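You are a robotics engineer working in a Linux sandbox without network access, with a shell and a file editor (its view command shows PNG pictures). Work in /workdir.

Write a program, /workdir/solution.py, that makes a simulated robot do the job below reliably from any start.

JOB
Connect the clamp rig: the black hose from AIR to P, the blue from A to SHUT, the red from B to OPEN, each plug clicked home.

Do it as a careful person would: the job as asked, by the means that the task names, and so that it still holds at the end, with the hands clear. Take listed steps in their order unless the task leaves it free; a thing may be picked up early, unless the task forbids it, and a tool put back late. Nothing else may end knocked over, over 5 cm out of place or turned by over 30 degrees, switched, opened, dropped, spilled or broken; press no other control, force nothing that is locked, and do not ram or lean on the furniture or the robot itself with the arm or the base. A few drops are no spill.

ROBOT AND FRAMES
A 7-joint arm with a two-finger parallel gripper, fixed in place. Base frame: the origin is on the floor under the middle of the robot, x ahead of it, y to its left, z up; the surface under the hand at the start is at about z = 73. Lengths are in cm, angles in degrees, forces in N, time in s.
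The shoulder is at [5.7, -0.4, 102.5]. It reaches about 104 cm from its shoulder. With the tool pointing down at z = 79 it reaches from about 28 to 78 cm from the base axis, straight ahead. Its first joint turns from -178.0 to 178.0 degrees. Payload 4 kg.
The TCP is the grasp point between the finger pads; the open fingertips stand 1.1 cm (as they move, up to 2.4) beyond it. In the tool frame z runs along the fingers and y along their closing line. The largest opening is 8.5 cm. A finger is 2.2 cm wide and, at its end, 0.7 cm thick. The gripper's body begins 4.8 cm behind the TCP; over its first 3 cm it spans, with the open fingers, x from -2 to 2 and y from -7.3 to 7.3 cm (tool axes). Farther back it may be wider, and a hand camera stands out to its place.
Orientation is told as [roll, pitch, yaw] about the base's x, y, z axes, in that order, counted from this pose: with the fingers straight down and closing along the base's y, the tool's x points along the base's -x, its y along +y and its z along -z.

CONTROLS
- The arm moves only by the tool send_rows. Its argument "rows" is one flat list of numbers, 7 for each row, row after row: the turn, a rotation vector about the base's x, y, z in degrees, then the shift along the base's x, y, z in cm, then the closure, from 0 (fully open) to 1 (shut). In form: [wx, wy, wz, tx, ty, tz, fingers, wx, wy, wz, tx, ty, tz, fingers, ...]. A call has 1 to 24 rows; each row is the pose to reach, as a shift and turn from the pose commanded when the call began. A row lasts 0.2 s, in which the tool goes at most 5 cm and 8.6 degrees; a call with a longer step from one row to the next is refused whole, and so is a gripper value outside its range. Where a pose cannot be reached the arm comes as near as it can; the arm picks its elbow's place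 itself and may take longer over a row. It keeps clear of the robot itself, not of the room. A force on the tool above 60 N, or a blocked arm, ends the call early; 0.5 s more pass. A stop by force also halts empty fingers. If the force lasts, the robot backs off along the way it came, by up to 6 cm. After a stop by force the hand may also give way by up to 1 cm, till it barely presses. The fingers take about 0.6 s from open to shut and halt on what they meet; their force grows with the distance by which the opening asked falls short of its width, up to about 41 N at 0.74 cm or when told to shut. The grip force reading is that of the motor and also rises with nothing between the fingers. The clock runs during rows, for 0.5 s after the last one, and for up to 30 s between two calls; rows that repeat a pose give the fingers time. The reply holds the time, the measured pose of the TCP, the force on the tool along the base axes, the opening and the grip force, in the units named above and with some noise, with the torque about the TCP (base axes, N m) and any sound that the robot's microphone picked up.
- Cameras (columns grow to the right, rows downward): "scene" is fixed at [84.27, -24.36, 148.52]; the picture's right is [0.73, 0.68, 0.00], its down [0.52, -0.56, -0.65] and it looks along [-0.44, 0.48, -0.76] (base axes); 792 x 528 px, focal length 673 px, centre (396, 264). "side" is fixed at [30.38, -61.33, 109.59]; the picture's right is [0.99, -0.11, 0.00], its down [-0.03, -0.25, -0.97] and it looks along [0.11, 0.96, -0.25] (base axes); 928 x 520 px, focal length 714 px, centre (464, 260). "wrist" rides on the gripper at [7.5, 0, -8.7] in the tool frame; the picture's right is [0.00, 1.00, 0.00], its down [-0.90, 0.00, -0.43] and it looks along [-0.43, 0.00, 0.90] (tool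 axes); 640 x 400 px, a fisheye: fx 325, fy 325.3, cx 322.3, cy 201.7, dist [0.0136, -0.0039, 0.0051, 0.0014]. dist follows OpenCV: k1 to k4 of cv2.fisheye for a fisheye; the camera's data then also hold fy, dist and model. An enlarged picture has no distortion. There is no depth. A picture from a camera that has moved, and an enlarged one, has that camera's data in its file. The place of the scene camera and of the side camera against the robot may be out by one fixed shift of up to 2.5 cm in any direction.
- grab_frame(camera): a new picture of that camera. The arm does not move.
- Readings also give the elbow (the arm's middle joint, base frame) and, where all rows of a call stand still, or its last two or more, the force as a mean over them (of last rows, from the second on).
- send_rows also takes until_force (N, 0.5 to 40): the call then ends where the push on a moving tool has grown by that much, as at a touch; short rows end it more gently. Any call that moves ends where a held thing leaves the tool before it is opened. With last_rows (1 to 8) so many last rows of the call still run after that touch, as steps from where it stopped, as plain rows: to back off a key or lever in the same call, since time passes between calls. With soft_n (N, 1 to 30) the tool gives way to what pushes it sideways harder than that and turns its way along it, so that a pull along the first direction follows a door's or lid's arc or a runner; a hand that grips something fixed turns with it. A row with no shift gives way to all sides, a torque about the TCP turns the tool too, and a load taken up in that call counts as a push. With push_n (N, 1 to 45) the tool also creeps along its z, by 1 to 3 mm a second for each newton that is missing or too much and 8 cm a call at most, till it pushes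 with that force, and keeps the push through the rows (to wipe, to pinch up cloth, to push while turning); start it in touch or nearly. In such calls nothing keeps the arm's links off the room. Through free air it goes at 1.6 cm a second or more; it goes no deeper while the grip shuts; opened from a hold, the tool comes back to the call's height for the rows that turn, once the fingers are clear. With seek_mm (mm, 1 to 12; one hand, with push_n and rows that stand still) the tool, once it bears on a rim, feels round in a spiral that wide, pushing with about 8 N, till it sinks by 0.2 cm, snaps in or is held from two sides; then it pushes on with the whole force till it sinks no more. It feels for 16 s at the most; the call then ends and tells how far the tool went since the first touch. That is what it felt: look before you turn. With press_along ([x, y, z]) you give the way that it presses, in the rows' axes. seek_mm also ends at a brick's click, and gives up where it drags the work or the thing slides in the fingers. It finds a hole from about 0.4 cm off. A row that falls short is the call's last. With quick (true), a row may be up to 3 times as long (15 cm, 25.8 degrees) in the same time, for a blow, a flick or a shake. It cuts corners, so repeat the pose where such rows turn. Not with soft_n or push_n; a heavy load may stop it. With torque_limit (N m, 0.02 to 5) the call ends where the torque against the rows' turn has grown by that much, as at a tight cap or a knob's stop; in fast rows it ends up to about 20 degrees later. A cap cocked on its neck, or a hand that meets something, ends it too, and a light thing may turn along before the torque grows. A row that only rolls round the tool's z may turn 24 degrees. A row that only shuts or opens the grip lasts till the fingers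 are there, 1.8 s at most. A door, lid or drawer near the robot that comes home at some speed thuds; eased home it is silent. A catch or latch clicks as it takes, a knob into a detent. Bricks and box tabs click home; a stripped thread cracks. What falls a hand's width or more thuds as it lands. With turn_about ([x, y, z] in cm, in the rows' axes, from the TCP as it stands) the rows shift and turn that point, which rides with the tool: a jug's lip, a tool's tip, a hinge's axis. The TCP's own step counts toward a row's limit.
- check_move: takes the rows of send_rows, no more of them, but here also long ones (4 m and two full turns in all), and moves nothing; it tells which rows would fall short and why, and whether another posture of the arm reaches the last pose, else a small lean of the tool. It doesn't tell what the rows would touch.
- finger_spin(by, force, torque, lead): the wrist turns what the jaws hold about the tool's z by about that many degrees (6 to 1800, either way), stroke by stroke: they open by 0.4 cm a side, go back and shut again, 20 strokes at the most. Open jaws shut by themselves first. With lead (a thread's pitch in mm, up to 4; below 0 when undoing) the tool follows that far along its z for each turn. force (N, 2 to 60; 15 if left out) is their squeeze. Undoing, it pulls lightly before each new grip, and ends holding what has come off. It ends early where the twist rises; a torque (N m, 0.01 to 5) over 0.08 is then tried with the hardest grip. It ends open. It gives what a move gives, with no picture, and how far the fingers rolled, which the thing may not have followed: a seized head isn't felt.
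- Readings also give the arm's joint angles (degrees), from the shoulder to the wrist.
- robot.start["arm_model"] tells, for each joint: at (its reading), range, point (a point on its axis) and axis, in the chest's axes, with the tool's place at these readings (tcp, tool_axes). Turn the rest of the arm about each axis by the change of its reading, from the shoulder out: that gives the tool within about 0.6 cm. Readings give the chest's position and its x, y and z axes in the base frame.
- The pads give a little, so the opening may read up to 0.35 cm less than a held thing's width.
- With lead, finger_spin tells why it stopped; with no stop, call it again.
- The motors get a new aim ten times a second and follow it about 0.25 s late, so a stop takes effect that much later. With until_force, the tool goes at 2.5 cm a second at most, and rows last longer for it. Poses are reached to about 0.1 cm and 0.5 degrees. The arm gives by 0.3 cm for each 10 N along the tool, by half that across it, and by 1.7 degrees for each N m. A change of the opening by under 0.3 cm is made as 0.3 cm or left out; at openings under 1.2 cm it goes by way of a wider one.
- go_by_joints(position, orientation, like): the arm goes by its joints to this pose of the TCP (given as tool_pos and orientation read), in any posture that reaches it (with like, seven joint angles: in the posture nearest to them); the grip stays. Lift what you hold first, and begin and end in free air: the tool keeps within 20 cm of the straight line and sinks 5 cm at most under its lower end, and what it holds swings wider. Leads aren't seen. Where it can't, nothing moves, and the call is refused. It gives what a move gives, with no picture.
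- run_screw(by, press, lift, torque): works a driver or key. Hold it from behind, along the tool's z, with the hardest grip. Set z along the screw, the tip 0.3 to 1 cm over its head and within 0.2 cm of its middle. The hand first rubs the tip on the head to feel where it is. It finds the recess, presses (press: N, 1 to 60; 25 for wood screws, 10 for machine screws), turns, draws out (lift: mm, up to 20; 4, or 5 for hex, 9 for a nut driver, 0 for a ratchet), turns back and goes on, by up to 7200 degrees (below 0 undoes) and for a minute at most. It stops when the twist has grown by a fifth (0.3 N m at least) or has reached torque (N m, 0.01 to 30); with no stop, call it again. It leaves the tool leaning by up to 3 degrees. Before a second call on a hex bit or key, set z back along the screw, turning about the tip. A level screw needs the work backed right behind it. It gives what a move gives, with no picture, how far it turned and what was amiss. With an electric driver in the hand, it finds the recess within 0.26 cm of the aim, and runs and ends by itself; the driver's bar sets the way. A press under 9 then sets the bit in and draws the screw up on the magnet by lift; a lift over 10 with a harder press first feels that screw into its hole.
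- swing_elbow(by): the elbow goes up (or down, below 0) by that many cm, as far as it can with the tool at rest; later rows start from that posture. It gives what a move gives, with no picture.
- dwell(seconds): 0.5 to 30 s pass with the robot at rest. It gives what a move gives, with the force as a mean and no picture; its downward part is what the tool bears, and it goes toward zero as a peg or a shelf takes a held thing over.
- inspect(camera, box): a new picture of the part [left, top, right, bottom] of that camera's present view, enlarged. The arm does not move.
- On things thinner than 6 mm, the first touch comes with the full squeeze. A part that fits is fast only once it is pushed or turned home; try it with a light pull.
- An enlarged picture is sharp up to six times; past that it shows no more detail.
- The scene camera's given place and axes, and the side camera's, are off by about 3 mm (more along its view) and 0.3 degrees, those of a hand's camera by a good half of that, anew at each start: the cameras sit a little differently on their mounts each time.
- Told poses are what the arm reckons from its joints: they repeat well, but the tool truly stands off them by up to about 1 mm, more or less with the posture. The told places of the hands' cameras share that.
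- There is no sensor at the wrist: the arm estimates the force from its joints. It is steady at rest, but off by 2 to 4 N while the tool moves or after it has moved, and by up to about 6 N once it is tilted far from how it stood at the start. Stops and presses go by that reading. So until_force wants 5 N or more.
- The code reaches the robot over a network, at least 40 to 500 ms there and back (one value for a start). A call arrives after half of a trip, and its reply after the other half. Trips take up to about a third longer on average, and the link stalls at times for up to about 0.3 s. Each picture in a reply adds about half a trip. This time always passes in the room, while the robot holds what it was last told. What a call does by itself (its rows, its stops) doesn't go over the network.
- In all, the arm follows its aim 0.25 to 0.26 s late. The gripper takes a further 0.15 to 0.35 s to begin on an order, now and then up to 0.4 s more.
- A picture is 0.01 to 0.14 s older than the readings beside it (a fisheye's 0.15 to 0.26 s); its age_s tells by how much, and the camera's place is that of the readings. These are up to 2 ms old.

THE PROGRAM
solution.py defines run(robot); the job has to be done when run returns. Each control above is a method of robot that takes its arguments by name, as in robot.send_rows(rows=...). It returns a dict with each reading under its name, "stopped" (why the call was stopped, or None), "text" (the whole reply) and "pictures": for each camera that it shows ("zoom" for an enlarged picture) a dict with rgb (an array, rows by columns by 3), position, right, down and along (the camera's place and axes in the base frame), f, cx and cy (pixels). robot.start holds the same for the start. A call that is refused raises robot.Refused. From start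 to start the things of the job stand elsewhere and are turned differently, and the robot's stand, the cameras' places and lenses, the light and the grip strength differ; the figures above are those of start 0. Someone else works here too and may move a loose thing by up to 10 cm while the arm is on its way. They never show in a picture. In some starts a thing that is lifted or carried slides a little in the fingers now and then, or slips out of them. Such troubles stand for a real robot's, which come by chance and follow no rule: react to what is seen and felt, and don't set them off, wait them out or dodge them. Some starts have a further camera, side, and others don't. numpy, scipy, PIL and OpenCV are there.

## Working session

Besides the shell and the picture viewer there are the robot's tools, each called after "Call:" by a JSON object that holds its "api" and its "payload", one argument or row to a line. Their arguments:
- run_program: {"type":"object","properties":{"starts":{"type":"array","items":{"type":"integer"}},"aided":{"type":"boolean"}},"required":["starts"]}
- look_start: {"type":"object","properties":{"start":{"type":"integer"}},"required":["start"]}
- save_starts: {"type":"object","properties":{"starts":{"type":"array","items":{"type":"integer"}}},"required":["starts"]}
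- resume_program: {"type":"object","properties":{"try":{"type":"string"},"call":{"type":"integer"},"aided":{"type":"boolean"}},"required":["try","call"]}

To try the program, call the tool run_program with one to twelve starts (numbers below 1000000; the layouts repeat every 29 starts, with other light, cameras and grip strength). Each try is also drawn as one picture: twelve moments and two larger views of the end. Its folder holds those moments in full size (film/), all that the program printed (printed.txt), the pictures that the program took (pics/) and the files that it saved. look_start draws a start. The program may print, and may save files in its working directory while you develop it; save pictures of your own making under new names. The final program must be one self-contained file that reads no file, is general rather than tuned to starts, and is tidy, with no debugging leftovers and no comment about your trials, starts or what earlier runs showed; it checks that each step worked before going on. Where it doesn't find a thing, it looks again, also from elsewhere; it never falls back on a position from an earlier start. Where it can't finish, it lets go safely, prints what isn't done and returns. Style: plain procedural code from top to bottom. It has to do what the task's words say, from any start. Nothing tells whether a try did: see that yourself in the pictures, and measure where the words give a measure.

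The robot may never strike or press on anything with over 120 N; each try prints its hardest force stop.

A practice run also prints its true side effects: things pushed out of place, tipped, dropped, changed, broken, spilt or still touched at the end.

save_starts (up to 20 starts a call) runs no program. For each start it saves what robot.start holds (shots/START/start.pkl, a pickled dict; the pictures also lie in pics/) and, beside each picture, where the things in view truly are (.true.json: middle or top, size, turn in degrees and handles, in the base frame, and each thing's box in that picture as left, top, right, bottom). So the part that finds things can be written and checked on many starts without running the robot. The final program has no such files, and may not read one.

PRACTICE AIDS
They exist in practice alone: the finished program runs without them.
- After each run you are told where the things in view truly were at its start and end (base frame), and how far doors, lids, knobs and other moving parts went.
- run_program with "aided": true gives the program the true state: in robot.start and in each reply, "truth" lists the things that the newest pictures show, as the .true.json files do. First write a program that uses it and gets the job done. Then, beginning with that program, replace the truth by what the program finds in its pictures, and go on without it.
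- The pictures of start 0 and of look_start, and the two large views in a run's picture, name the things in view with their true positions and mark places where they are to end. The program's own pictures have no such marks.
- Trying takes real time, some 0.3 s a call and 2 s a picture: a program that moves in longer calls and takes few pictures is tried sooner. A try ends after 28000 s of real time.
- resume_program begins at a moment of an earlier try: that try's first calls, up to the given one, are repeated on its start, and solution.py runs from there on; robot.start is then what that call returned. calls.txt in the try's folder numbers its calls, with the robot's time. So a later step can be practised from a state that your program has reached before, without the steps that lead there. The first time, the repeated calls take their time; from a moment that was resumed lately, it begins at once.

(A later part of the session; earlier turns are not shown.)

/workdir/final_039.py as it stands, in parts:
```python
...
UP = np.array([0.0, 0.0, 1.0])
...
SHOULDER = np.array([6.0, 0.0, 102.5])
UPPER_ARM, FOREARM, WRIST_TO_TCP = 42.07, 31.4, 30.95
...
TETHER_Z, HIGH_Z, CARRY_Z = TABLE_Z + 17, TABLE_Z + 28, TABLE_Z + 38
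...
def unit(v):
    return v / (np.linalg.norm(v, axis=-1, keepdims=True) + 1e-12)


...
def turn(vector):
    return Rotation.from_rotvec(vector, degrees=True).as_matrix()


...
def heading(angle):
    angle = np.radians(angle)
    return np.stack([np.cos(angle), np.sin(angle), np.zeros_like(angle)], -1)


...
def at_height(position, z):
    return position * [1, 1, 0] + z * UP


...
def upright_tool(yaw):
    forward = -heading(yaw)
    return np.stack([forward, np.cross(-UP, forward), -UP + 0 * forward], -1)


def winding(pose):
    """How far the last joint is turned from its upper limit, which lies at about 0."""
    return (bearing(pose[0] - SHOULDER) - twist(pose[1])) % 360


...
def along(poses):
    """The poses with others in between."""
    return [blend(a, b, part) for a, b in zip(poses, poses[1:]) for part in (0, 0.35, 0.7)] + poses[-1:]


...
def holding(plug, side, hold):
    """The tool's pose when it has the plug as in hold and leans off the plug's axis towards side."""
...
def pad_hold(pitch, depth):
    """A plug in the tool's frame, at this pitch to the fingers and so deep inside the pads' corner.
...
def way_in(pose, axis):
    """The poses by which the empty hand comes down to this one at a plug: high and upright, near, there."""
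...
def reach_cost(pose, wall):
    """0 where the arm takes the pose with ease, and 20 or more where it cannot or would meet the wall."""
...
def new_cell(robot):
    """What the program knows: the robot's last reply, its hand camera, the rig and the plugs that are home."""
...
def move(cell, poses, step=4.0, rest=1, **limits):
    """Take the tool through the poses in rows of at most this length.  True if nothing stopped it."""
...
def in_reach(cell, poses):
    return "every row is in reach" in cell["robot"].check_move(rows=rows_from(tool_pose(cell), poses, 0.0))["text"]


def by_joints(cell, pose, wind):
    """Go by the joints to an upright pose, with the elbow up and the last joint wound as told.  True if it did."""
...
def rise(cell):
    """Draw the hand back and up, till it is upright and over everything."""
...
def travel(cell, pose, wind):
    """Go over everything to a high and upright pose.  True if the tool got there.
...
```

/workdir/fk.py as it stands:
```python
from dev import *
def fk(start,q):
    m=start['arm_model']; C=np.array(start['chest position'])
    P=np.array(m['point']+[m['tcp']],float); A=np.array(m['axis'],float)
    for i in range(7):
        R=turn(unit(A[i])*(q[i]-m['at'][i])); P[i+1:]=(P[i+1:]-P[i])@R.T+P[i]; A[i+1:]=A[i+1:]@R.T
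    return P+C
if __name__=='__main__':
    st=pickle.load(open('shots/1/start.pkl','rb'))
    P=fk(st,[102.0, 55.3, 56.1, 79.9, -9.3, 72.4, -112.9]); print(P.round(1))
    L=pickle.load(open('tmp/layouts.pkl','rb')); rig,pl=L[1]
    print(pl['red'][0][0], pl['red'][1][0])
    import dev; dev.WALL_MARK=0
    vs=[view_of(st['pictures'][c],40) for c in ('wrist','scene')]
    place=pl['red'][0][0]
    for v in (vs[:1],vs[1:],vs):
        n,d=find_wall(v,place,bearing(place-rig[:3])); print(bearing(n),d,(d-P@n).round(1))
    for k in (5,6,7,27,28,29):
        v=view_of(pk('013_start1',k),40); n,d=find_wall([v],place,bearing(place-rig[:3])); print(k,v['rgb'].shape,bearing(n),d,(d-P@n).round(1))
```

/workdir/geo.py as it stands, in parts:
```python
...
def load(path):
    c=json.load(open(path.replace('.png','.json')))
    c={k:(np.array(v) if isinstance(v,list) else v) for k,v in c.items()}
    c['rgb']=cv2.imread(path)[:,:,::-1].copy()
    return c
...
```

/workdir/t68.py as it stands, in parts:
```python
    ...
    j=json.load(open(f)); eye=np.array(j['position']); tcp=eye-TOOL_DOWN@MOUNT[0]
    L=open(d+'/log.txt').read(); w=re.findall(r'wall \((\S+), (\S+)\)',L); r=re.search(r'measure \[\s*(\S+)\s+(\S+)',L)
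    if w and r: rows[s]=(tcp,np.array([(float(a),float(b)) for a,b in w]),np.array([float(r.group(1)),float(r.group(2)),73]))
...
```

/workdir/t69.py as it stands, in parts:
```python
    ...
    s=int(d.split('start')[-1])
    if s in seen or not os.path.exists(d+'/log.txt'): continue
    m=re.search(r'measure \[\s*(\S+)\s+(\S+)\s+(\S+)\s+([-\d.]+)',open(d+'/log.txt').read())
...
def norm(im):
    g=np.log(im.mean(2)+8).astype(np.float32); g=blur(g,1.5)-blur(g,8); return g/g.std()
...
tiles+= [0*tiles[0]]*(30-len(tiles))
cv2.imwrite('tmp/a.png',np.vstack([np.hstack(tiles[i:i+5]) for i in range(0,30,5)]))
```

View /workdir/runs/048_start274301/film.png

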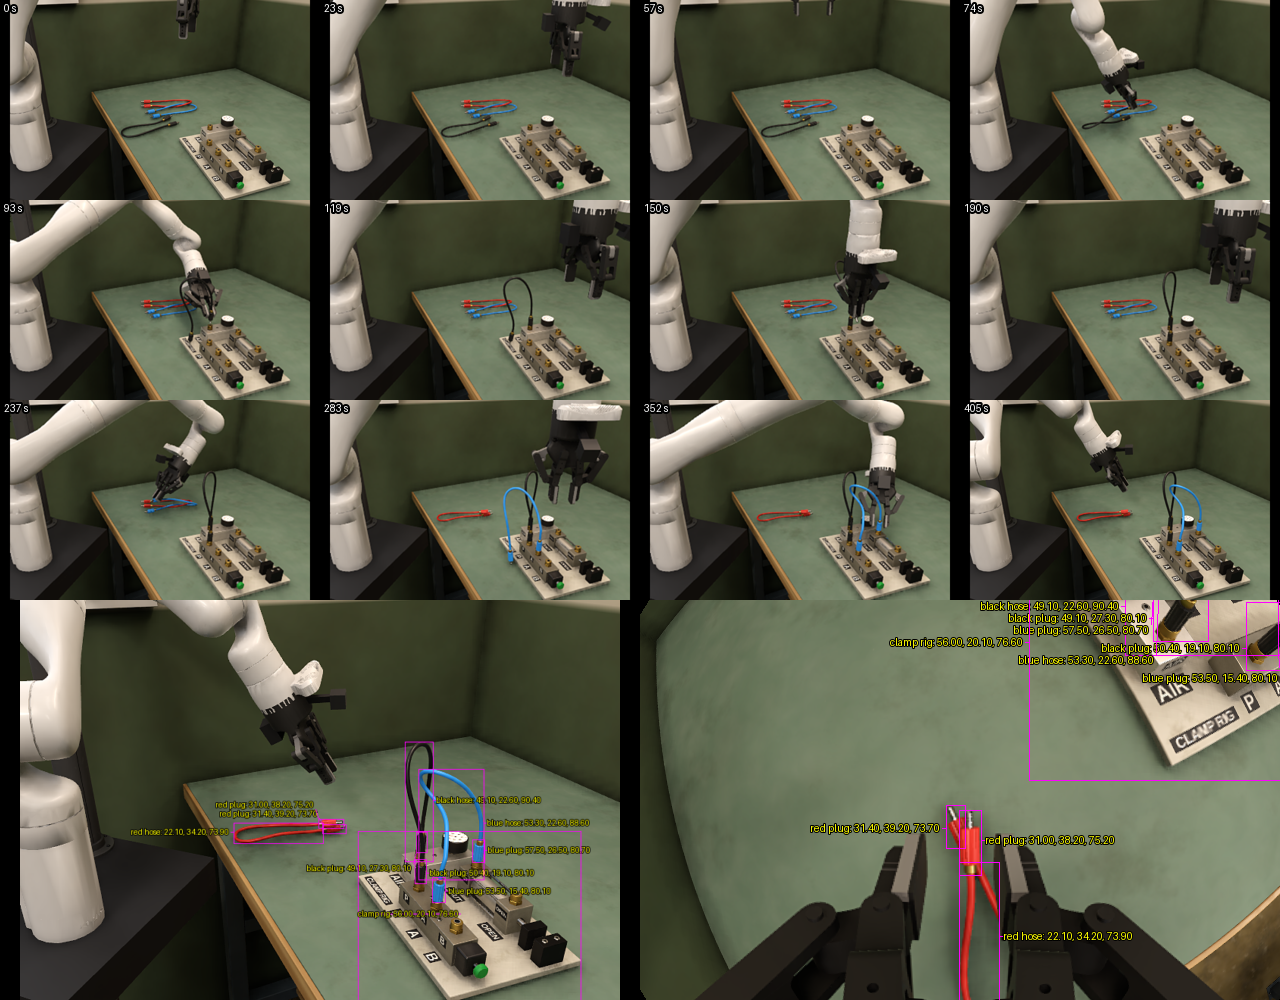

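```bash
cd /workdir; cat > solution.py <<'E'
import pickle
def run(robot):
    print({key: robot.start.get(key) for key in ("stopped", "tool_pos", "orientation", "joint angles", "elbow")})
    print(robot.start["text"][:900])
    for camera in ("scene", "side"):
        try: robot.grab_frame(camera=camera)
        except robot.Refused as e: print(e)
E
ls runs/043_start274301/pics | head -80 | tr '\n' ' '
```

```text
000_scene.json 000_scene.png 000_side.json 000_side.png 000_wrist.json 000_wrist.png 001_scene.json 001_scene.png 006_zoom.json 006_zoom.png 008_zoom.json 008_zoom.png 011_zoom.json 011_zoom.png 013_zoom.json 013_zoom.png 016_zoom.json 016_zoom.png 018_zoom.json 018_zoom.png 022_wrist.json 022_wrist.png 024_wrist.json 024_wrist.png 026_wrist.json 026_wrist.png 030_zoom.json 030_zoom.png 032_zoom.json 032_zoom.png 035_zoom.json 035_zoom.png 044_zoom.json 044_zoom.png 056_zoom.json 056_zoom.png 059_zoom.json 059_zoom.png 061_zoom.json 061_zoom.png 062_zoom.json 062_zoom.png 080_zoom.json 080_zoom.png 082_zoom.json 082_zoom.png 084_zoom.json 084_zoom.png 088_zoom.json 088_zoom.png 090_zoom.json 090_zoom.png 092_zoom.json 092_zoom.png 098_zoom.json 098_zoom.png 107_zoom.json 107_zoom.png 109_zoom.json 109_zoom.png 111_zoom.json 111_zoom.png 112_zoom.json 112_zoom.png 130_zoom.json 130_zoom.png 132_zoom.json 132_zoom.png 134_zoom.json 134_zoom.png 137_wrist.json 137_wrist.png 139_wrist.json 139_wrist.png 142_wrist.json 142_wrist.png 145_zoom.json 145_zoom.png 147_zoom.json 147_zoom.png 
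```

Call:
{"api": "resume_program", "payload": {
  "try": "043_start274301",
  "call": 230
}}

```text
start 274301: the program ran to its end; ended at 405 s after 2 calls; force stops 0; side effects: none; picture: runs/052_start274301/film.png
truly, at the start (base frame, cm): black hose middle [27.1, 26.9, 73.5]; black plug middle [32.5, 36.1, 73.9], turned -29.0 degrees; black plug middle [35.7, 33.2, 73.7], turned -42.0 degrees; blue hose middle [33.9, 44.9, 73.6]; blue plug middle [28.0, 36.0, 73.9], turned 147.0 degrees; blue plug middle [24.9, 39.0, 73.7], turned 135.0 degrees; red hose middle [30.4, 49.2, 73.6]; red plug middle [21.7, 42.9, 73.7], turned 111.0 degrees; red plug middle [20.2, 46.6, 73.7], turned 114.0 degrees; clamp rig middle [56.0, 20.1, 76.6], turned -51.0 degrees
truly, at the end (base frame, cm): black hose middle [49.1, 22.6, 90.4]; black plug middle [50.4, 19.1, 80.1], turned 65.0 degrees; black plug middle [49.1, 27.3, 80.1], turned -3.0 degrees; blue hose middle [53.3, 22.6, 88.6]; blue plug middle [53.5, 15.4, 80.1], turned 168.0 degrees; blue plug middle [57.5, 26.5, 80.7], turned -23.0 degrees; red hose middle [22.1, 34.2, 73.9]; red plug middle [31.4, 39.2, 73.7], turned 130.0 degrees; red plug middle [31.0, 38.2, 75.2], turned 127.0 degrees; clamp rig middle [56.0, 20.1, 76.6], turned -51.0 degrees
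{'stopped': 'stopped in row 7: the arm was blocked (forearm on something outside); the commanded pose is now the measured one', 'tool_pos': [30.36, 36.51, 86.88], 'orientation': [-12.3, 28.7, -171.6], 'joint angles': [122.6, 59.8, 94.6, 132.9, -89.6, 51.3, 31.5], 'elbow': [-12.7, 31.61, 123.1]}
time_s: 405.2
tool_pos: [30.36, 36.51, 86.88]
orientation: [-12.3, 28.7, -171.6]
force: [1.1, 0.8, 2.3]
torque: [-0.21, 0.06, 0.23]
width: 2.76
finger_force: 0.1
joint angles: [122.6, 59.8, 94.6, 132.9, -89.6, 51.3, 31.5]
elbow: [-12.7, 31.61, 123.1]
joints allow a turn about the tool's z of: [200.0, -140.0]
the forearm leant on something, up to 64 N
chest position: [-0.01, 0.01, 102.48]
chest axes: [[1.0, 0.0, 0.0], [0.0, 1.0, 0.0], [0.0, 0.0, 1.0]]
hardest press of base, trunk or arm so far: 63 N
stops so far: 1
stopped in row 7: the arm was blocked (forearm on something outside); the commanded pose is now the measured one
```

Call:
{"api": "save_starts", "payload": {
  "starts": [274301]
}}

```text
shots/274301: start.pkl, pics/000_scene.true.json, pics/000_wrist.true.json, pics/000_side.true.json
```

```bash
cd /workdir; sed -n 222,232p runs/043_start274301/calls.txt; cat > solution.py <<'E'
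import numpy as np
from scipy.spatial.transform import Rotation
def run(robot):
    s = robot.start
    print(s["text"][:900]); print(sorted(s))
    R0 = Rotation.from_euler("xyz", s["orientation"], degrees=True)
    R1 = Rotation.from_euler("xyz", [-12.3, 28.7, -171.6], degrees=True)
    w = (R1 * R0.inv()).as_rotvec(degrees=True); d = np.array([30.36, 36.51, 86.88]) - s["tool_pos"]
    print(w, d)
    r = robot.check_move(rows=[float(x) for x in [*w, *d, 0.68]]); print(r["text"]); print(sorted(r))
    for k in range(7):
        r = robot.send_rows(rows=[float(x) for x in [*(w / 7), *(d / 7), 0.68]])
        print(r["stopped"], r["time_s"], r["tool_pos"], r["joint angles"], r["elbow"])
        if r["stopped"]: break
E
```

```text
222 377.2 s inspect
223 379.1 s send_rows
224 379.1 s inspect
225 391.5 s go_by_joints
226 391.5 s check_move
227 396.9 s go_by_joints
228 396.9 s check_move
229 398.9 s send_rows
230 405.2 s send_rows
231 406.4 s send_rows
232 407.7 s send_rows
```

Call:
{"api": "resume_program", "payload": {
  "try": "043_start274301",
  "call": 229
}}

```text
start 274301: the program ran to its end; ended at 407 s after 8 calls; force stops 0; side effects: none; picture: runs/054_start274301/film.png
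truly, at the start (base frame, cm): black hose middle [27.1, 26.9, 73.5]; black plug middle [32.5, 36.1, 73.9], turned -29.0 degrees; black plug middle [35.7, 33.2, 73.7], turned -42.0 degrees; blue hose middle [33.9, 44.9, 73.6]; blue plug middle [28.0, 36.0, 73.9], turned 147.0 degrees; blue plug middle [24.9, 39.0, 73.7], turned 135.0 degrees; red hose middle [30.4, 49.2, 73.6]; red plug middle [21.7, 42.9, 73.7], turned 111.0 degrees; red plug middle [20.2, 46.6, 73.7], turned 114.0 degrees; clamp rig middle [56.0, 20.1, 76.6], turned -51.0 degrees
truly, at the end (base frame, cm): black hose middle [49.1, 22.6, 90.4]; black plug middle [50.4, 19.1, 80.1], turned 65.0 degrees; black plug middle [49.1, 27.3, 80.1], turned -3.0 degrees; blue hose middle [53.3, 22.6, 88.6]; blue plug middle [53.5, 15.4, 80.1], turned 168.0 degrees; blue plug middle [57.5, 26.5, 80.7], turned -23.0 degrees; red hose middle [22.1, 34.2, 73.9]; red plug middle [31.4, 39.2, 73.7], turned 130.0 degrees; red plug middle [31.0, 38.2, 75.2], turned 127.0 degrees; clamp rig middle [56.0, 20.1, 76.6], turned -51.0 degrees
time_s: 398.9
tool_pos: [30.16, 35.61, 101.02]
orientation: [-0.1, -0.3, -166.9]
force: [-0.4, -1.9, 0.0]
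mean force: [-0.17, -1.89, 0.24]
torque: [0.26, -0.22, 0.13]
width: 2.76
finger_force: 0.0
joint angles: [52.5, 18.8, -4.1, 90.5, 1.2, 70.9, -43.7]
elbow: [14.7, 10.4, 142.29]
joints allow a turn about the tool's z of: [140.0, -280.0]
chest position: [-0.01, 0.01, 102.48]
chest axes: [[1.0, 0.0, 0.0], [0.0, 1.0, 0.0], [0.0, 0.0, 1.0]]
['arm_model', 'chest axes', 'chest position', 'elbow', 'finger_force', 'force', 'joint angles', "joints allow a turn about the tool's z of", 'mean force', 'orientation', 'pictures', 'stopped', 'text', 'time_s', 'tool_pos', 'torque', 'width']
[ 17.13131368 -26.15039167  -1.55797591] [  0.2    0.9  -14.14]
every row is in reach
['every row is in reach', 'pictures', 'stopped', 'text']
None 399.7 [30.24, 35.74, 99.02] [53.9, 17.2, -4.0, 96.8, 3.4, 62.1, -46.2] [13.8, 9.7, 142.71]
None 400.5 [30.33, 35.88, 96.95] [55.5, 16.0, -3.7, 103.4, 6.1, 52.6, -49.6] [12.99, 9.19, 142.89]
None 401.2 [30.28, 36.01, 94.96] [57.7, 15.4, -2.9, 109.5, 9.8, 43.5, -54.2] [12.41, 9.2, 142.99]
None 402.0 [30.37, 36.16, 93.02] [61.7, 15.5, -0.5, 115.3, 16.0, 34.4, -62.1] [11.8, 9.71, 142.99]
None 402.7 [30.35, 36.25, 90.92] [67.2, 16.5, 4.2, 121.3, 24.3, 24.7, -71.9] [11.08, 10.79, 142.8]
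None 403.5 [30.41, 36.39, 88.92] [81.7, 19.0, 19.6, 127.0, 32.3, 13.8, -82.5] [8.6, 13.69, 142.2]
None 406.9 [30.42, 36.51, 86.86] [39.8, 27.6, -37.6, 130.2, 91.3, 34.9, -141.6] [21.11, 11.7, 139.99]
```

```bash
cd /workdir; cp final_039.py solution.py; cat > t70.py <<'E'
from fk import *
import re
st=pickle.load(open('shots/1/start.pkl','rb'))
def geom(q):
    m=st['arm_model']; C=np.array(st['chest position']); P=np.array(m['point']+[m['tcp']],float); A=np.array(m['axis'],float); T=np.array(m['tool_axes'],float)
    for i in range(7):
        R=turn(unit(A[i])*(q[i]-m['at'][i])); P[i+1:]=(P[i+1:]-P[i])@R.T+P[i]; A[i+1:]=A[i+1:]@R.T
    P=P+C; elbow,tcp=P[3],P[7]; z=unit(A[6]); z=z*np.sign(z@(tcp-P[5]))
    wrist=tcp-WRIST_TO_TCP*z; line=unit(wrist-SHOULDER); L=np.linalg.norm(wrist-SHOULDER)
    foot=(UPPER_ARM**2-FOREARM**2+L*L)/(2*L); rad=np.sqrt(max(UPPER_ARM**2-foot**2,0)); up=unit(UP-(UP@line)*line); side=np.cross(line,up)
    e=elbow-SHOULDER; sw=np.degrees(np.arctan2(e@side,e@up))
    fore=unit(wrist-(SHOULDER+foot*line+rad*up)); inpl=np.cross(side,fore)
    return dict(elbow=elbow,tcp=tcp,sw=sw,bend=np.degrees(np.arctan2(z@inpl,z@fore)),lat=np.degrees(np.arcsin(z@side)),L=L,wrist=wrist)
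if __name__=='__main__':
    for q in ([122.6,59.8,94.6,132.9,-89.6,51.3,31.5],[39.8,27.6,-37.6,130.2,91.3,34.9,-141.6],[52.5,18.8,-4.1,90.5,1.2,70.9,-43.7],[81.7,19.0,19.6,127.0,32.3,13.8,-82.5]): print({k:np.round(v,1) for k,v in geom(q).items()})
    rows=[]
    for d in sorted(glob.glob('runs/0[23]*')):
        if not os.path.exists(d+'/log.txt') or d<'runs/022': continue
        wall=None
        for l in open(d+'/log.txt'):
            m=re.search(r'wall \((\S+), (\S+)\)',l)
            if m: wall=(heading(float(m.group(1))),float(m.group(2)))
            m=re.search(r' q\[([-\d ]+)\]',l)
            if m and wall:
                q=[float(x) for x in m.group(1).split()]; g=geom(q); rows.append((d[5:],'take' if 'take' in l else 'push',q,g,wall[1]-g['elbow']@wall[0]))
    pickle.dump(rows,open('tmp/q.pkl','wb')); print(len(rows))
    B=np.array([(r[3]['bend'],r[3]['lat'],r[3]['sw'],r[4]) for r in rows])
    import matplotlib; matplotlib.use('Agg'); import matplotlib.pyplot as plt
    f,a=plt.subplots(1,2,figsize=(15,7)); s=a[0].scatter(B[:,0],B[:,1],c=B[:,2],cmap='coolwarm',vmin=-60,vmax=60,s=14); f.colorbar(s); a[0].set_xlabel('bend'); a[0].set_ylabel('lat')
    a[1].scatter(B[:,0],B[:,2],c=B[:,1],cmap='coolwarm',s=10); a[1].set_xlabel('bend'); a[1].set_ylabel('swivel'); f.savefig('tmp/a.png')
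    for r in sorted(rows,key=lambda r:r[4])[:15]: print(r[0],r[1],r[2],f"gap {r[4]:.0f} sw {r[3]['sw']:.0f} bend {r[3]['bend']:.0f} lat {r[3]['lat']:.0f}")
E
python3 t70.py
```

```text
{'elbow': array([-12.7,  31.5, 123.1]), 'tcp': array([30.4, 36.5, 86.9]), 'sw': np.float64(-68.1), 'bend': np.float64(-0.6), 'lat': np.float64(17.5), 'L': np.float64(31.9), 'wrist': array([ 16.9,  27.9, 113.4])}
{'elbow': array([ 21.1,  11.7, 139.9]), 'tcp': array([30.4, 36.5, 86.8]), 'sw': np.float64(18.4), 'bend': np.float64(-0.4), 'lat': np.float64(17.8), 'L': np.float64(31.9), 'wrist': array([ 16.9,  27.9, 113.3])}
{'elbow': array([ 14.6,  10.4, 142.3]), 'tcp': array([ 30.2,  35.6, 101. ]), 'sw': np.float64(2.9), 'bend': np.float64(-70.8), 'lat': np.float64(-0.2), 'L': np.float64(52.2), 'wrist': array([ 30.3,  35.6, 132. ])}
{'elbow': array([  8.6,  13.7, 142.2]), 'tcp': array([30.4, 36.4, 88.9]), 'sw': np.float64(-5.8), 'bend': np.float64(-11.7), 'lat': np.float64(14.3), 'L': np.float64(34.4), 'wrist': array([ 18.6,  28.8, 116.5])}
1589Traceback (most recent call last):
  File "/workdir/t70.py", line 28, in <module>
    import matplotlib; matplotlib.use('Agg'); import matplotlib.pyplot as plt
    ^^^^^^^^^^^^^^^^^
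ModuleNotFoundError: No module named 'matplotlib'
```

```bash
cd /workdir; cat > t71.py <<'E'
import pickle,numpy as np
rows=pickle.load(open('tmp/q.pkl','rb'))
B=np.array([(-r[3]['bend'],r[3]['lat'],r[3]['sw'],r[4],r[3]['L']) for r in rows])
print('max |swivel| (count) by bend rows / |lat| cols')
le=[0,5,10,15,20,30,45,90]; print(' '*10,le)
for lo,hi in zip([-90,-30,-15,0,10,20,30,45,60,80,100],[-30,-15,0,10,20,30,45,60,80,100,180]):
    print(f'{lo:4d}..{hi:4d}',*[(lambda m:f'{abs(B[m,2]).max():4.0f}({m.sum():3d})' if m.any() else '         ')((B[:,0]>=lo)&(B[:,0]<hi)&(abs(B[:,1])>=a)&(abs(B[:,1])<b)) for a,b in zip(le,le[1:])])
f=lambda r:print(r[0],r[1],[int(x) for x in r[2]],f"gap {r[4]:.0f} sw {r[3]['sw']:.0f} bend {-r[3]['bend']:.0f} lat {r[3]['lat']:.0f} L {r[3]['L']:.0f}")
print('least gaps'); [f(r) for r in sorted(rows,key=lambda r:r[4])[:10]]
print('largest swivels'); [f(r) for r in sorted(rows,key=lambda r:-abs(r[3]['sw']))[:40]]
print('low bends'); [f(r) for r in rows if -r[3]['bend']<12 and r[0]>'034']
E
python3 t71.py
```

```text
max |swivel| (count) by bend rows / |lat| cols
           [0, 5, 10, 15, 20, 30, 45, 90]
 -90.. -30    5(  1)             20(  2)   28(  3)   42(  6)   64( 12)   79(  9)
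 -30.. -15    5(  8)   17(  4)   23(  6)   34(  7)   37(  3)   64( 21)   78( 15)
 -15..   0    9( 18)   10(  2)   18(  7)   25( 13)   40( 13)   49( 26)   57( 18)
   0..  10    3(  4)    9(  2)    8(  1)   14(  1)   26(  4)   41( 29)   64( 13)
  10..  20    7(  5)                       11(  1)   21(  5)   38( 42)   47( 36)
  20..  30    5(  1)              1(  2)             19(  4)   33( 64)   41( 19)
  30..  45    2(  1)    4(  3)    5(  2)    4(  1)   20( 24)   36(129)   33( 19)
  45..  60    8(  3)    5(  2)   13(  2)   12(  1)   22( 30)   30( 48)   28( 10)
  60..  80   15(  2)   12(  7)   17( 11)   13(  6)   30( 68)   29(153)   66( 43)
  80.. 100   22( 25)   20( 31)   24( 33)   24( 56)   26( 90)   29(103)   32( 60)
 100.. 180   21( 42)   24( 20)   16( 32)   21( 48)   21( 50)   17(  5)   30(  2)
least gaps
036_start541 push [93, 66, 73, 134, 54, -26, 58] gap 15 sw -60 bend -21 lat 37 L 31
029_start230 take [72, 64, 49, 138, -6, -51, -53] gap 18 sw -42 bend -63 lat 29 L 29
038_start0 take [97, 74, 64, 141, 4, -38, -81] gap 19 sw -59 bend -57 lat 43 L 27
030_start239 take [111, 79, 71, 134, 38, -14, -117] gap 20 sw -68 bend -26 lat 57 L 31
035_start464 take [92, 63, 60, 139, 8, -34, -73] gap 20 sw -49 bend -44 lat 36 L 28
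029_start224 take [73, 62, 59, 123, 20, 5, -104] gap 21 sw -48 bend -1 lat 50 L 37
036_start492 take [24, 78, 68, 140, 11, -27, -86] gap 21 sw -65 bend -47 lat 52 L 28
034_start423 take [98, 62, 53, 120, 35, 19, -127] gap 21 sw -44 bend 15 lat 56 L 39
035_start483 take [93, 43, 30, 102, 2, 21, -52] gap 21 sw -19 bend 20 lat 21 L 47
036_start510 take [100, 62, 45, 111, 43, 30, -136] gap 22 sw -38 bend 23 lat 59 L 43
largest swivels
036_start485 push [-39, 91, -73, 114, -55, -13, -30] gap 78 sw 79 bend -31 lat -55 L 40
038_start601 push [-39, 90, -73, 114, -57, -13, -28] gap 80 sw 78 bend -29 lat -55 L 40
032_start311 push [-38, 88, -73, 114, -60, -13, -27] gap 81 sw 77 bend -27 lat -54 L 40
038_start485 push [-39, 89, -72, 114, -58, -12, -28] gap 80 sw 77 bend -28 lat -55 L 40
038_start253 push [-36, 84, -71, 113, -62, -12, -29] gap 78 sw 73 bend -23 lat -51 L 41
030_start239 take [111, 79, 71, 134, 38, -14, -117] gap 20 sw -68 bend -26 lat 57 L 31
035_start469 push [-41, 84, -63, 109, -53, 4, -32] gap 79 sw 66 bend -23 lat -61 L 43
035_start472 push [73, -86, 118, 101, 11, 60, -70] gap 100 sw 66 bend 76 lat -47 L 48
036_start492 take [24, 78, 68, 140, 11, -27, -86] gap 21 sw -65 bend -47 lat 52 L 28
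025_start204 take [-17, 78, -64, 125, -8, -25, 88] gap 74 sw 64 bend -43 lat -44 L 34
032_start291 take [-18, 78, -64, 125, -9, -24, 90] gap 72 sw 64 bend -41 lat -44 L 34
034_start436 take [-18, 78, -64, 124, -7, -24, 88] gap 74 sw 64 bend -42 lat -44 L 35
030_start234 take [29, 69, 76, 143, 56, -24, -133] gap 28 sw -64 bend -19 lat 44 L 26
025_start205 take [26, 77, 67, 138, 40, -27, -125] gap 24 sw -64 bend -30 lat 43 L 29
030_start237 push [-39, 82, -61, 109, -63, 6, -24] gap 80 sw 64 bend -22 lat -60 L 43
029_start227 take [95, 80, 65, 101, 4, 17, -96] gap 27 sw -64 bend 0 lat 62 L 48
030_start233 take [-18, 77, -64, 124, -11, -24, 91] gap 74 sw 63 bend -40 lat -43 L 35
038_start237 push [-38, 79, -61, 109, -54, 4, -36] gap 79 sw 62 bend -18 lat -57 L 43
032_start308 take [109, 75, 66, 133, 9, -28, -89] gap 32 sw -62 bend -46 lat 45 L 32
038_start600 take [104, 67, 74, 142, 41, -30, -109] gap 22 sw -61 bend -30 lat 39 L 27
036_start517 take [-20, 72, -64, 127, -17, -34, 60] gap 83 sw 60 bend -42 lat -33 L 33
036_start541 push [93, 66, 73, 134, 54, -26, 58] gap 15 sw -60 bend -21 lat 37 L 31
032_start292 take [-50, 81, -55, 135, 115, 117, -176] gap 36 sw 60 bend -36 lat 55 L 29
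038_start0 take [97, 74, 64, 141, 4, -38, -81] gap 19 sw -59 bend -57 lat 43 L 27
025_start208 push [-37, 76, -59, 109, -63, 6, -30] gap 79 sw 58 bend -16 lat -57 L 43
032_start312 take [104, 72, 63, 122, 30, 3, -121] gap 25 sw -57 bend -9 lat 58 L 38
031_start250 take [105, 71, 63, 135, 4, -32, -78] gap 34 sw -57 bend -49 lat 42 L 31
027_start221 take [105, 72, 62, 135, 1, -33, -76] gap 30 sw -57 bend -51 lat 42 L 31
030_start234 take [32, 84, 51, 138, -29, -22, -76] gap 28 sw -56 bend -45 lat 61 L 29
030_start243 take [116, 74, 59, 126, 45, 10, -144] gap 28 sw -56 bend 1 lat 64 L 35
027_start218 take [-54, 72, -58, 128, -31, 8, 130] gap 87 sw 56 bend 5 lat -59 L 33
035_start482 take [105, 70, 62, 134, 3, -31, -77] gap 32 sw -55 bend -47 lat 42 L 31
032_start292 take [30, 70, 61, 143, -9, -14, -82] gap 28 sw -54 bend -23 lat 57 L 26
034_start437 take [30, 70, 61, 143, -9, -15, -82] gap 29 sw -54 bend -25 lat 57 L 26
036_start484 take [101, 61, 70, 142, 37, -26, -102] gap 22 sw -54 bend -26 lat 38 L 27
027_start214 take [114, 70, 60, 128, 46, 6, -140] gap 28 sw -54 bend -2 lat 59 L 34
038_start604 take [-95, 72, -55, 140, -50, 3, -16] gap 106 sw 54 bend 6 lat -55 L 26
036_start498 push [-34, 71, -57, 109, -53, 5, -45] gap 77 sw 54 bend -11 lat -52 L 43
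025_start205 take [-56, 66, -60, 140, 102, 103, -174] gap 42 sw 54 bend -20 lat 49 L 26
032_start295 take [-67, 66, -60, 128, -26, -11, -77] gap 70 sw 53 bend -17 lat -44 L 33
low bends
034_start413 take [61, 31, 30, 130, 41, 6, -88] gap 41 sw -14 bend 4 lat 19 L 33
034_start416 take [58, 37, 39, 136, 12, -18, -45] gap 28 sw -22 bend -19 lat 18 L 30
034_start416 push [-7, 58, 25, 131, -133, 81, -14] gap 54 sw -20 bend -57 lat -40 L 32
034_start416 take [-48, 40, -38, 121, -37, 10, -84] gap 69 sw 25 bend 7 lat -29 L 37
034_start416 take [-88, 50, -48, 130, -33, 10, -52] gap 81 sw 36 bend 9 lat -40 L 32
034_start416 take [-98, 54, -48, 128, -36, 12, -50] gap 82 sw 38 bend 10 lat -44 L 33
034_start421 take [16, 24, -9, 138, 12, -2, -2] gap 49 sw 5 bend -2 lat -4 L 28
034_start421 take [48, 32, 12, 140, 3, -28, -11] gap 35 sw -5 bend -28 lat 5 L 27
034_start421 take [-99, 48, -51, 132, -38, 7, -48] gap 83 sw 37 bend 6 lat -40 L 31
034_start422 take [64, 43, 46, 140, 13, -31, -49] gap 28 sw -28 bend -32 lat 19 L 28
034_start428 take [99, 64, 60, 122, 26, 4, -109] gap 27 sw -50 bend -4 lat 52 L 38
034_start429 take [20, 28, 3, 135, 14, -6, -14] gap 43 sw -0 bend -6 lat 0 L 30
034_start429 take [15, 26, 6, 140, 13, -15, -12] gap 45 sw -2 bend -15 lat -1 L 27
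034_start430 take [88, 59, 54, 117, -7, -6, -59] gap 34 sw -43 bend -14 lat 40 L 40
034_start430 take [60, 31, 19, 139, 77, 33, 22] gap 50 sw -9 bend 10 lat 42 L 28
034_start432 take [77, 34, 45, 137, 34, -9, -73] gap 35 sw -23 bend -8 lat 19 L 29
034_start432 take [79, 38, 50, 142, 24, -22, -61] gap 33 sw -28 bend -21 lat 19 L 27
034_start432 push [45, 42, 13, 142, 89, 38, -4] gap 39 sw -7 bend 1 lat 47 L 26
034_start436 take [-18, 78, -64, 124, -7, -24, 88] gap 74 sw 64 bend -42 lat -44 L 35
034_start436 push [-9, 49, -26, 102, -48, 21, -72] gap 63 sw 21 bend 12 lat -34 L 47
034_start436 take [-62, 62, -57, 130, -20, -7, -79] gap 73 sw 49 bend -12 lat -44 L 32
034_start436 take [-65, 62, -57, 127, -28, -8, -77] gap 74 sw 49 bend -13 lat -41 L 33
034_start437 take [30, 70, 61, 143, -9, -15, -82] gap 29 sw -54 bend -25 lat 57 L 26
035_start464 take [92, 63, 60, 139, 8, -34, -73] gap 20 sw -49 bend -44 lat 36 L 28
035_start464 push [-32, 44, -20, 128, -104, 28, -10] gap 74 sw 15 bend -10 lat -40 L 33
035_start464 push [59, 41, 35, 129, 62, 18, 38] gap 35 sw -21 bend 9 lat 38 L 34
035_start464 take [-77, 40, -47, 140, -38, 9, -42] gap 84 sw 30 bend 9 lat -34 L 26
035_start467 take [93, 40, 56, 141, 39, -15, -86] gap 32 sw -32 bend -13 lat 24 L 27
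035_start468 take [115, 64, 60, 126, 20, 8, -109] gap 35 sw -50 bend 4 lat 54 L 35
035_start469 take [20, 36, -24, 130, -7, -16, 29] gap 48 sw 15 bend -16 lat -11 L 32
035_start469 push [-41, 84, -63, 109, -53, 4, -32] gap 79 sw 66 bend -23 lat -61 L 43
035_start469 take [-21, 41, -44, 126, -38, -6, -88] gap 63 sw 29 bend -6 lat -23 L 34
035_start469 take [-41, 42, -42, 124, -31, 7, -77] gap 66 sw 28 bend 5 lat -30 L 35
035_start470 take [20, 38, -27, 126, -10, -14, 35] gap 49 sw 18 bend -14 lat -12 L 34
035_start470 push [17, 55, 13, 116, -114, 66, -16] gap 54 sw -10 bend -31 lat -50 L 40
035_start470 take [-54, 60, -56, 127, -24, -3, -72] gap 72 sw 47 bend -7 lat -43 L 33
035_start470 take [-53, 56, -51, 122, -29, 6, -69] gap 71 sw 41 bend 2 lat -42 L 36
035_start472 take [72, 31, 46, 142, 41, -11, -76] gap 39 sw -22 bend -9 lat 16 L 27
035_start473 take [78, 40, 52, 141, 26, -20, -67] gap 26 sw -30 bend -20 lat 22 L 27
035_start475 take [113, 68, 58, 126, 45, 10, -139] gap 29 sw -51 bend 2 lat 59 L 35
035_start475 push [-20, 38, -15, 131, -100, 27, -14] gap 73 sw 10 bend -6 lat -35 L 32
035_start476 take [44, 31, 22, 128, 24, -3, -47] gap 44 sw -10 bend -3 lat 10 L 34
035_start477 take [67, 51, 35, 127, -11, -34, -32] gap 34 sw -25 bend -39 lat 25 L 35
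035_start482 take [105, 70, 62, 134, 3, -31, -77] gap 32 sw -55 bend -47 lat 42 L 31
035_start483 take [48, 28, 1, 134, 4, -8, -3] gap 41 sw 1 bend -8 lat 0 L 30
035_start483 take [-38, 47, -46, 129, -52, 11, -68] gap 72 sw 33 bend 6 lat -40 L 32
035_start483 take [-51, 51, -50, 128, -34, 11, -48] gap 76 sw 38 bend 9 lat -43 L 33
035_start483 take [-59, 56, -49, 124, -30, 13, -52] gap 76 sw 40 bend 11 lat -45 L 35
036_start484 take [101, 61, 70, 142, 37, -26, -102] gap 22 sw -54 bend -26 lat 38 L 27
036_start485 take [43, 33, -4, 133, 0, -21, 4] gap 38 sw 3 bend -21 lat -2 L 31
036_start485 push [-39, 91, -73, 114, -55, -13, -30] gap 78 sw 79 bend -31 lat -55 L 40
036_start485 take [-45, 49, -45, 122, -39, 10, -55] gap 70 sw 33 bend 6 lat -38 L 36
036_start485 take [-60, 61, -54, 122, -34, 3, -67] gap 75 sw 46 bend -2 lat -46 L 36
036_start489 take [11, 32, -7, 126, -7, -5, 14] gap 50 sw 5 bend -5 lat -3 L 35
036_start489 take [-76, 50, -48, 130, -42, 13, -73] gap 85 sw 36 bend 11 lat -43 L 32
036_start491 take [49, 38, 28, 122, 10, -8, -39] gap 34 sw -16 bend -9 lat 14 L 37
036_start491 push [-17, 54, 14, 128, -112, 72, -4] gap 64 sw -10 bend -35 lat -55 L 34
036_start492 take [-57, 23, 4, 135, 18, 4, -28] gap 49 sw -1 bend 4 lat 3 L 30
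036_start492 take [24, 78, 68, 140, 11, -27, -86] gap 21 sw -65 bend -47 lat 52 L 28
036_start498 take [14, 41, -30, 136, -4, -32, 30] gap 53 sw 20 bend -33 lat -14 L 29
036_start498 push [-34, 71, -57, 109, -53, 5, -45] gap 77 sw 54 bend -11 lat -52 L 43
036_start498 take [-34, 52, -40, 123, -29, -7, -87] gap 71 sw 32 bend -8 lat -25 L 36
036_start498 take [-66, 63, -58, 128, -25, -10, -79] gap 73 sw 50 bend -15 lat -42 L 33
036_start512 take [48, 28, 0, 134, 4, -9, -3] gap 41 sw 1 bend -9 lat -1 L 30
036_start512 take [-37, 46, -46, 130, -49, 11, -72] gap 71 sw 32 bend 7 lat -40 L 32
036_start512 take [-37, 39, -42, 130, -32, 8, -60] gap 69 sw 26 bend 7 lat -29 L 32
036_start512 take [-60, 57, -50, 126, -32, 11, -50] gap 76 sw 41 bend 9 lat -46 L 34
036_start516 take [16, 26, 7, 140, 14, -14, -13] gap 44 sw -2 bend -14 lat -0 L 27
036_start517 take [87, 59, 54, 117, -8, -8, -58] gap 32 sw -43 bend -17 lat 40 L 40
036_start517 take [-20, 72, -64, 127, -17, -34, 60] gap 83 sw 60 bend -42 lat -33 L 33
036_start517 take [-6, 59, -47, 140, 0, -48, 27] gap 72 sw 40 bend -55 lat -26 L 26
036_start517 take [30, 34, -14, 119, -8, 1, 27] gap 57 sw 9 bend 1 lat -8 L 38
036_start541 take [49, 28, 1, 134, 3, -9, -3] gap 43 sw 1 bend -9 lat 0 L 30
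036_start541 push [93, 66, 73, 134, 54, -26, 58] gap 15 sw -60 bend -21 lat 37 L 31
036_start541 take [73, 27, 31, 132, 67, 16, 60] gap 35 sw -13 bend 6 lat 29 L 32
036_start541 take [74, 31, 16, 125, 12, -1, -29] gap 33 sw -7 bend -1 lat 8 L 35
038_start0 take [97, 74, 64, 141, 4, -38, -81] gap 19 sw -59 bend -57 lat 43 L 27
038_start0 push [-36, 43, -30, 126, -97, 15, -19] gap 76 sw 21 bend -4 lat -34 L 34
038_start0 take [-77, 39, -44, 140, -42, 12, -36] gap 85 sw 28 bend 11 lat -34 L 26
038_start237 take [20, 36, -23, 128, -8, -14, 29] gap 48 sw 15 bend -14 lat -10 L 33
038_start237 push [-38, 79, -61, 109, -54, 4, -36] gap 79 sw 62 bend -18 lat -57 L 43
038_start237 push [66, 48, 50, 125, 38, -19, 103] gap 27 sw -34 bend -17 lat 20 L 36
038_start237 take [-62, 62, -53, 121, -27, 8, -62] gap 74 sw 46 bend 4 lat -48 L 37
038_start237 take [-64, 62, -58, 128, -23, -11, -82] gap 73 sw 50 bend -16 lat -41 L 33
038_start253 take [40, 35, -6, 138, 1, -33, 6] gap 39 sw 5 bend -33 lat -3 L 28
038_start253 push [-36, 84, -71, 113, -62, -12, -29] gap 78 sw 73 bend -23 lat -51 L 41
038_start253 take [-51, 55, -53, 127, -26, -4, -85] gap 73 sw 42 bend -7 lat -38 L 33
038_start253 take [-58, 59, -54, 123, -31, -1, -70] gap 73 sw 45 bend -6 lat -42 L 36
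038_start429 take [12, 32, -11, 138, 0, -26, -8] gap 45 sw 7 bend -26 lat -5 L 28
038_start485 take [44, 32, -3, 134, 2, -22, 2] gap 39 sw 3 bend -22 lat -2 L 30
038_start485 push [-39, 89, -72, 114, -58, -12, -28] gap 80 sw 77 bend -28 lat -55 L 40
038_start485 take [-48, 52, -53, 128, -31, -6, -82] gap 72 sw 40 bend -8 lat -35 L 33
038_start485 take [-60, 64, -59, 129, -21, -12, -88] gap 74 sw 52 bend -18 lat -43 L 32
038_start600 take [104, 67, 74, 142, 41, -30, -109] gap 22 sw -61 bend -30 lat 39 L 27
038_start601 take [41, 32, -6, 132, 0, -18, 5] gap 40 sw 4 bend -18 lat -3 L 31
038_start601 push [-39, 90, -73, 114, -57, -13, -28] gap 80 sw 78 bend -29 lat -55 L 40
038_start601 take [-44, 48, -44, 122, -40, 7, -65] gap 68 sw 32 bend 3 lat -35 L 36
038_start601 take [-60, 61, -56, 124, -37, -4, -63] gap 73 sw 48 bend -8 lat -42 L 35
038_start602 take [101, 67, 61, 122, 19, 4, -105] gap 25 sw -53 bend -4 lat 54 L 38
038_start603 take [16, 26, 6, 140, 13, -14, -12] gap 42 sw -2 bend -14 lat -0 L 27
038_start604 take [88, 60, 55, 117, -8, -8, -60] gap 31 sw -44 bend -18 lat 41 L 40
038_start604 take [-95, 72, -55, 140, -50, 3, -16] gap 106 sw 54 bend 6 lat -55 L 26
038_start605 take [6, 33, -12, 129, -7, -14, 17] gap 52 sw 8 bend -14 lat -4 L 33
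038_start605 take [-76, 48, -48, 131, -46, 12, -69] gap 85 sw 35 bend 9 lat -42 L 31
038_start605 take [-83, 43, -41, 126, -39, 14, -48] gap 82 sw 28 bend 11 lat -36 L 34
```

```bash
cd /workdir; cat > probe_sw.py <<'E'


def run(robot):
    import pickle
    cell = new_cell(robot); rng = np.random.default_rng(int(abs(robot.start["tool_pos"][0]) * 100)); out = []
    travel(cell, (at_height(SHOULDER + 45 * heading(-60), HIGH_Z), upright_tool(-240)), 180)
    for k in range(170):
        r, pitch, a = rng.uniform(36, 56), rng.choice([33, 39, 45, 51, 57, 63, 63, 57]), rng.uniform(-70, 70)
        b = -65.0
        plug = at_height(SHOULDER + r * heading(b), 76.0), unit(heading(b + a) + rng.uniform(0, 0.15) * UP)
        side = unit(UP + rng.uniform(-0.3, 0.3) * heading(b + a + 90))
        high, near, grasp = way_in(holding(plug, side, pad_hold(pitch, 0.5)), plug[1])
        cost = max(reach_cost(p, cell["wall"]) for p in along([high, near, grasp]))
        if cost > 6 or not by_joints(cell, high, winding(high)) or not in_reach(cell, [near, grasp]):
            continue
        row = dict(r=r, pitch=pitch, a=a, poses=[high, near, grasp], cost=cost, log=[])
        def keep(t): 
            rep = cell["reply"]; row["log"].append((rep["joint angles"], rep["elbow"], rep["time_s"] - t, rep["stopped"], "leant" in rep["text"]))
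        keep(0)
        for poses, kw in (([near], dict(step=3.0, rest=2)), ([grasp], dict(step=0.5, rest=0)), ([near], dict(step=1.5, rest=0)), ([high], dict(step=3.0))):
            t = cell["reply"]["time_s"]; ok = move(cell, poses, **kw); keep(t)
            if not ok: rise(cell); break
        out.append(row)
    pickle.dump(out, open("sw.pkl", "wb")); print(len(out))
E
cat final_039.py probe_sw.py > solution.py; python3 - <<'E'
import numpy as np,json,glob
for s in (1000,1002,1004):
    print(s, s%29)
E
```

```text
1000 14
1002 16
1004 18
```

Call:
{"api": "run_program", "payload": {
  "starts": [0,4,11],
  "aided": true
}}

```text
start 0: the program ran to its end; ended at 1706 s after 770 calls; force stops 0; side effects: none; picture: runs/055_start0/film.png
truly, at the start (base frame, cm): black hose middle [39.2, 22.1, 73.5]; black plug middle [49.9, 23.2, 73.9], turned -83.0 degrees; black plug middle [49.4, 18.9, 73.7], turned -95.0 degrees; blue hose middle [50.7, 28.1, 73.5]; blue plug middle [40.3, 25.8, 73.9], turned 102.0 degrees; blue plug middle [40.2, 29.9, 73.7], turned 92.0 degrees; red hose middle [48.0, 38.9, 73.5]; red plug middle [38.8, 33.4, 73.9], turned 122.0 degrees; red plug middle [37.4, 37.5, 73.7], turned 110.0 degrees; clamp rig middle [51.2, -1.5, 76.6], turned -106.0 degrees
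truly, at the end (base frame, cm): black hose middle [39.2, 22.1, 73.5]; black plug middle [49.9, 23.2, 73.9], turned -83.0 degrees; black plug middle [49.4, 18.9, 73.7], turned -95.0 degrees; blue hose middle [50.7, 28.1, 73.5]; blue plug middle [40.3, 25.8, 73.9], turned 102.0 degrees; blue plug middle [40.2, 29.9, 73.7], turned 92.0 degrees; red hose middle [48.0, 38.9, 73.5]; red plug middle [38.8, 33.4, 73.9], turned 122.0 degrees; red plug middle [37.4, 37.5, 73.7], turned 110.0 degrees
128

start 4: the program ran to its end; ended at 1817 s after 800 calls; force stops 0; side effects: none; picture: runs/055_start4/film.png
truly, at the start (base frame, cm): black hose middle [30.9, 33.2, 73.6]; black plug middle [41.6, 34.5, 73.9], turned -83.0 degrees; black plug middle [40.9, 30.1, 73.7], turned -95.0 degrees; blue hose middle [45.7, 38.6, 73.6]; blue plug middle [35.3, 36.0, 73.9], turned 102.0 degrees; blue plug middle [35.2, 40.0, 73.7], turned 94.0 degrees; red hose middle [39.7, 46.1, 73.5]; red plug middle [29.4, 42.9, 73.9], turned 108.0 degrees; red plug middle [29.1, 47.1, 73.7], turned 96.0 degrees
truly, at the end (base frame, cm): black hose middle [30.9, 33.2, 73.6]; black plug middle [41.6, 34.5, 73.9], turned -83.0 degrees; black plug middle [40.9, 30.1, 73.7], turned -95.0 degrees; blue hose middle [45.7, 38.6, 73.6]; blue plug middle [35.3, 36.0, 73.9], turned 102.0 degrees; blue plug middle [35.2, 40.0, 73.7], turned 94.0 degrees; red hose middle [39.7, 46.1, 73.5]; red plug middle [29.4, 42.9, 73.9], turned 108.0 degrees; red plug middle [29.1, 47.1, 73.7], turned 96.0 degrees
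133

start 11: the program ran to its end; ended at 1710 s after 770 calls; force stops 0; side effects: none; picture: runs/055_start11/film.png
truly, at the start (base frame, cm): black hose middle [32.4, 28.0, 73.9]; black plug middle [43.0, 26.4, 73.9], turned -94.0 degrees; black plug middle [41.4, 22.5, 73.7], turned -109.0 degrees; blue hose middle [45.7, 32.9, 73.5]; blue plug middle [35.3, 31.0, 73.9], turned 98.0 degrees; blue plug middle [35.2, 35.0, 73.7], turned 91.0 degrees; red hose middle [40.4, 42.0, 73.5]; red plug middle [30.3, 38.5, 73.9], turned 110.0 degrees; red plug middle [29.8, 42.7, 73.7], turned 98.0 degrees
truly, at the end (base frame, cm): black hose middle [32.4, 28.0, 73.9]; black plug middle [43.0, 26.4, 73.9], turned -94.0 degrees; black plug middle [41.4, 22.5, 73.7], turned -109.0 degrees; blue hose middle [45.7, 32.9, 73.5]; blue plug middle [35.3, 31.0, 73.9], turned 98.0 degrees; blue plug middle [35.2, 35.0, 73.7], turned 91.0 degrees; red hose middle [40.4, 42.0, 73.5]; red plug middle [30.3, 38.5, 73.9], turned 110.0 degrees; red plug middle [29.8, 42.7, 73.7], turned 98.0 degrees
128
```

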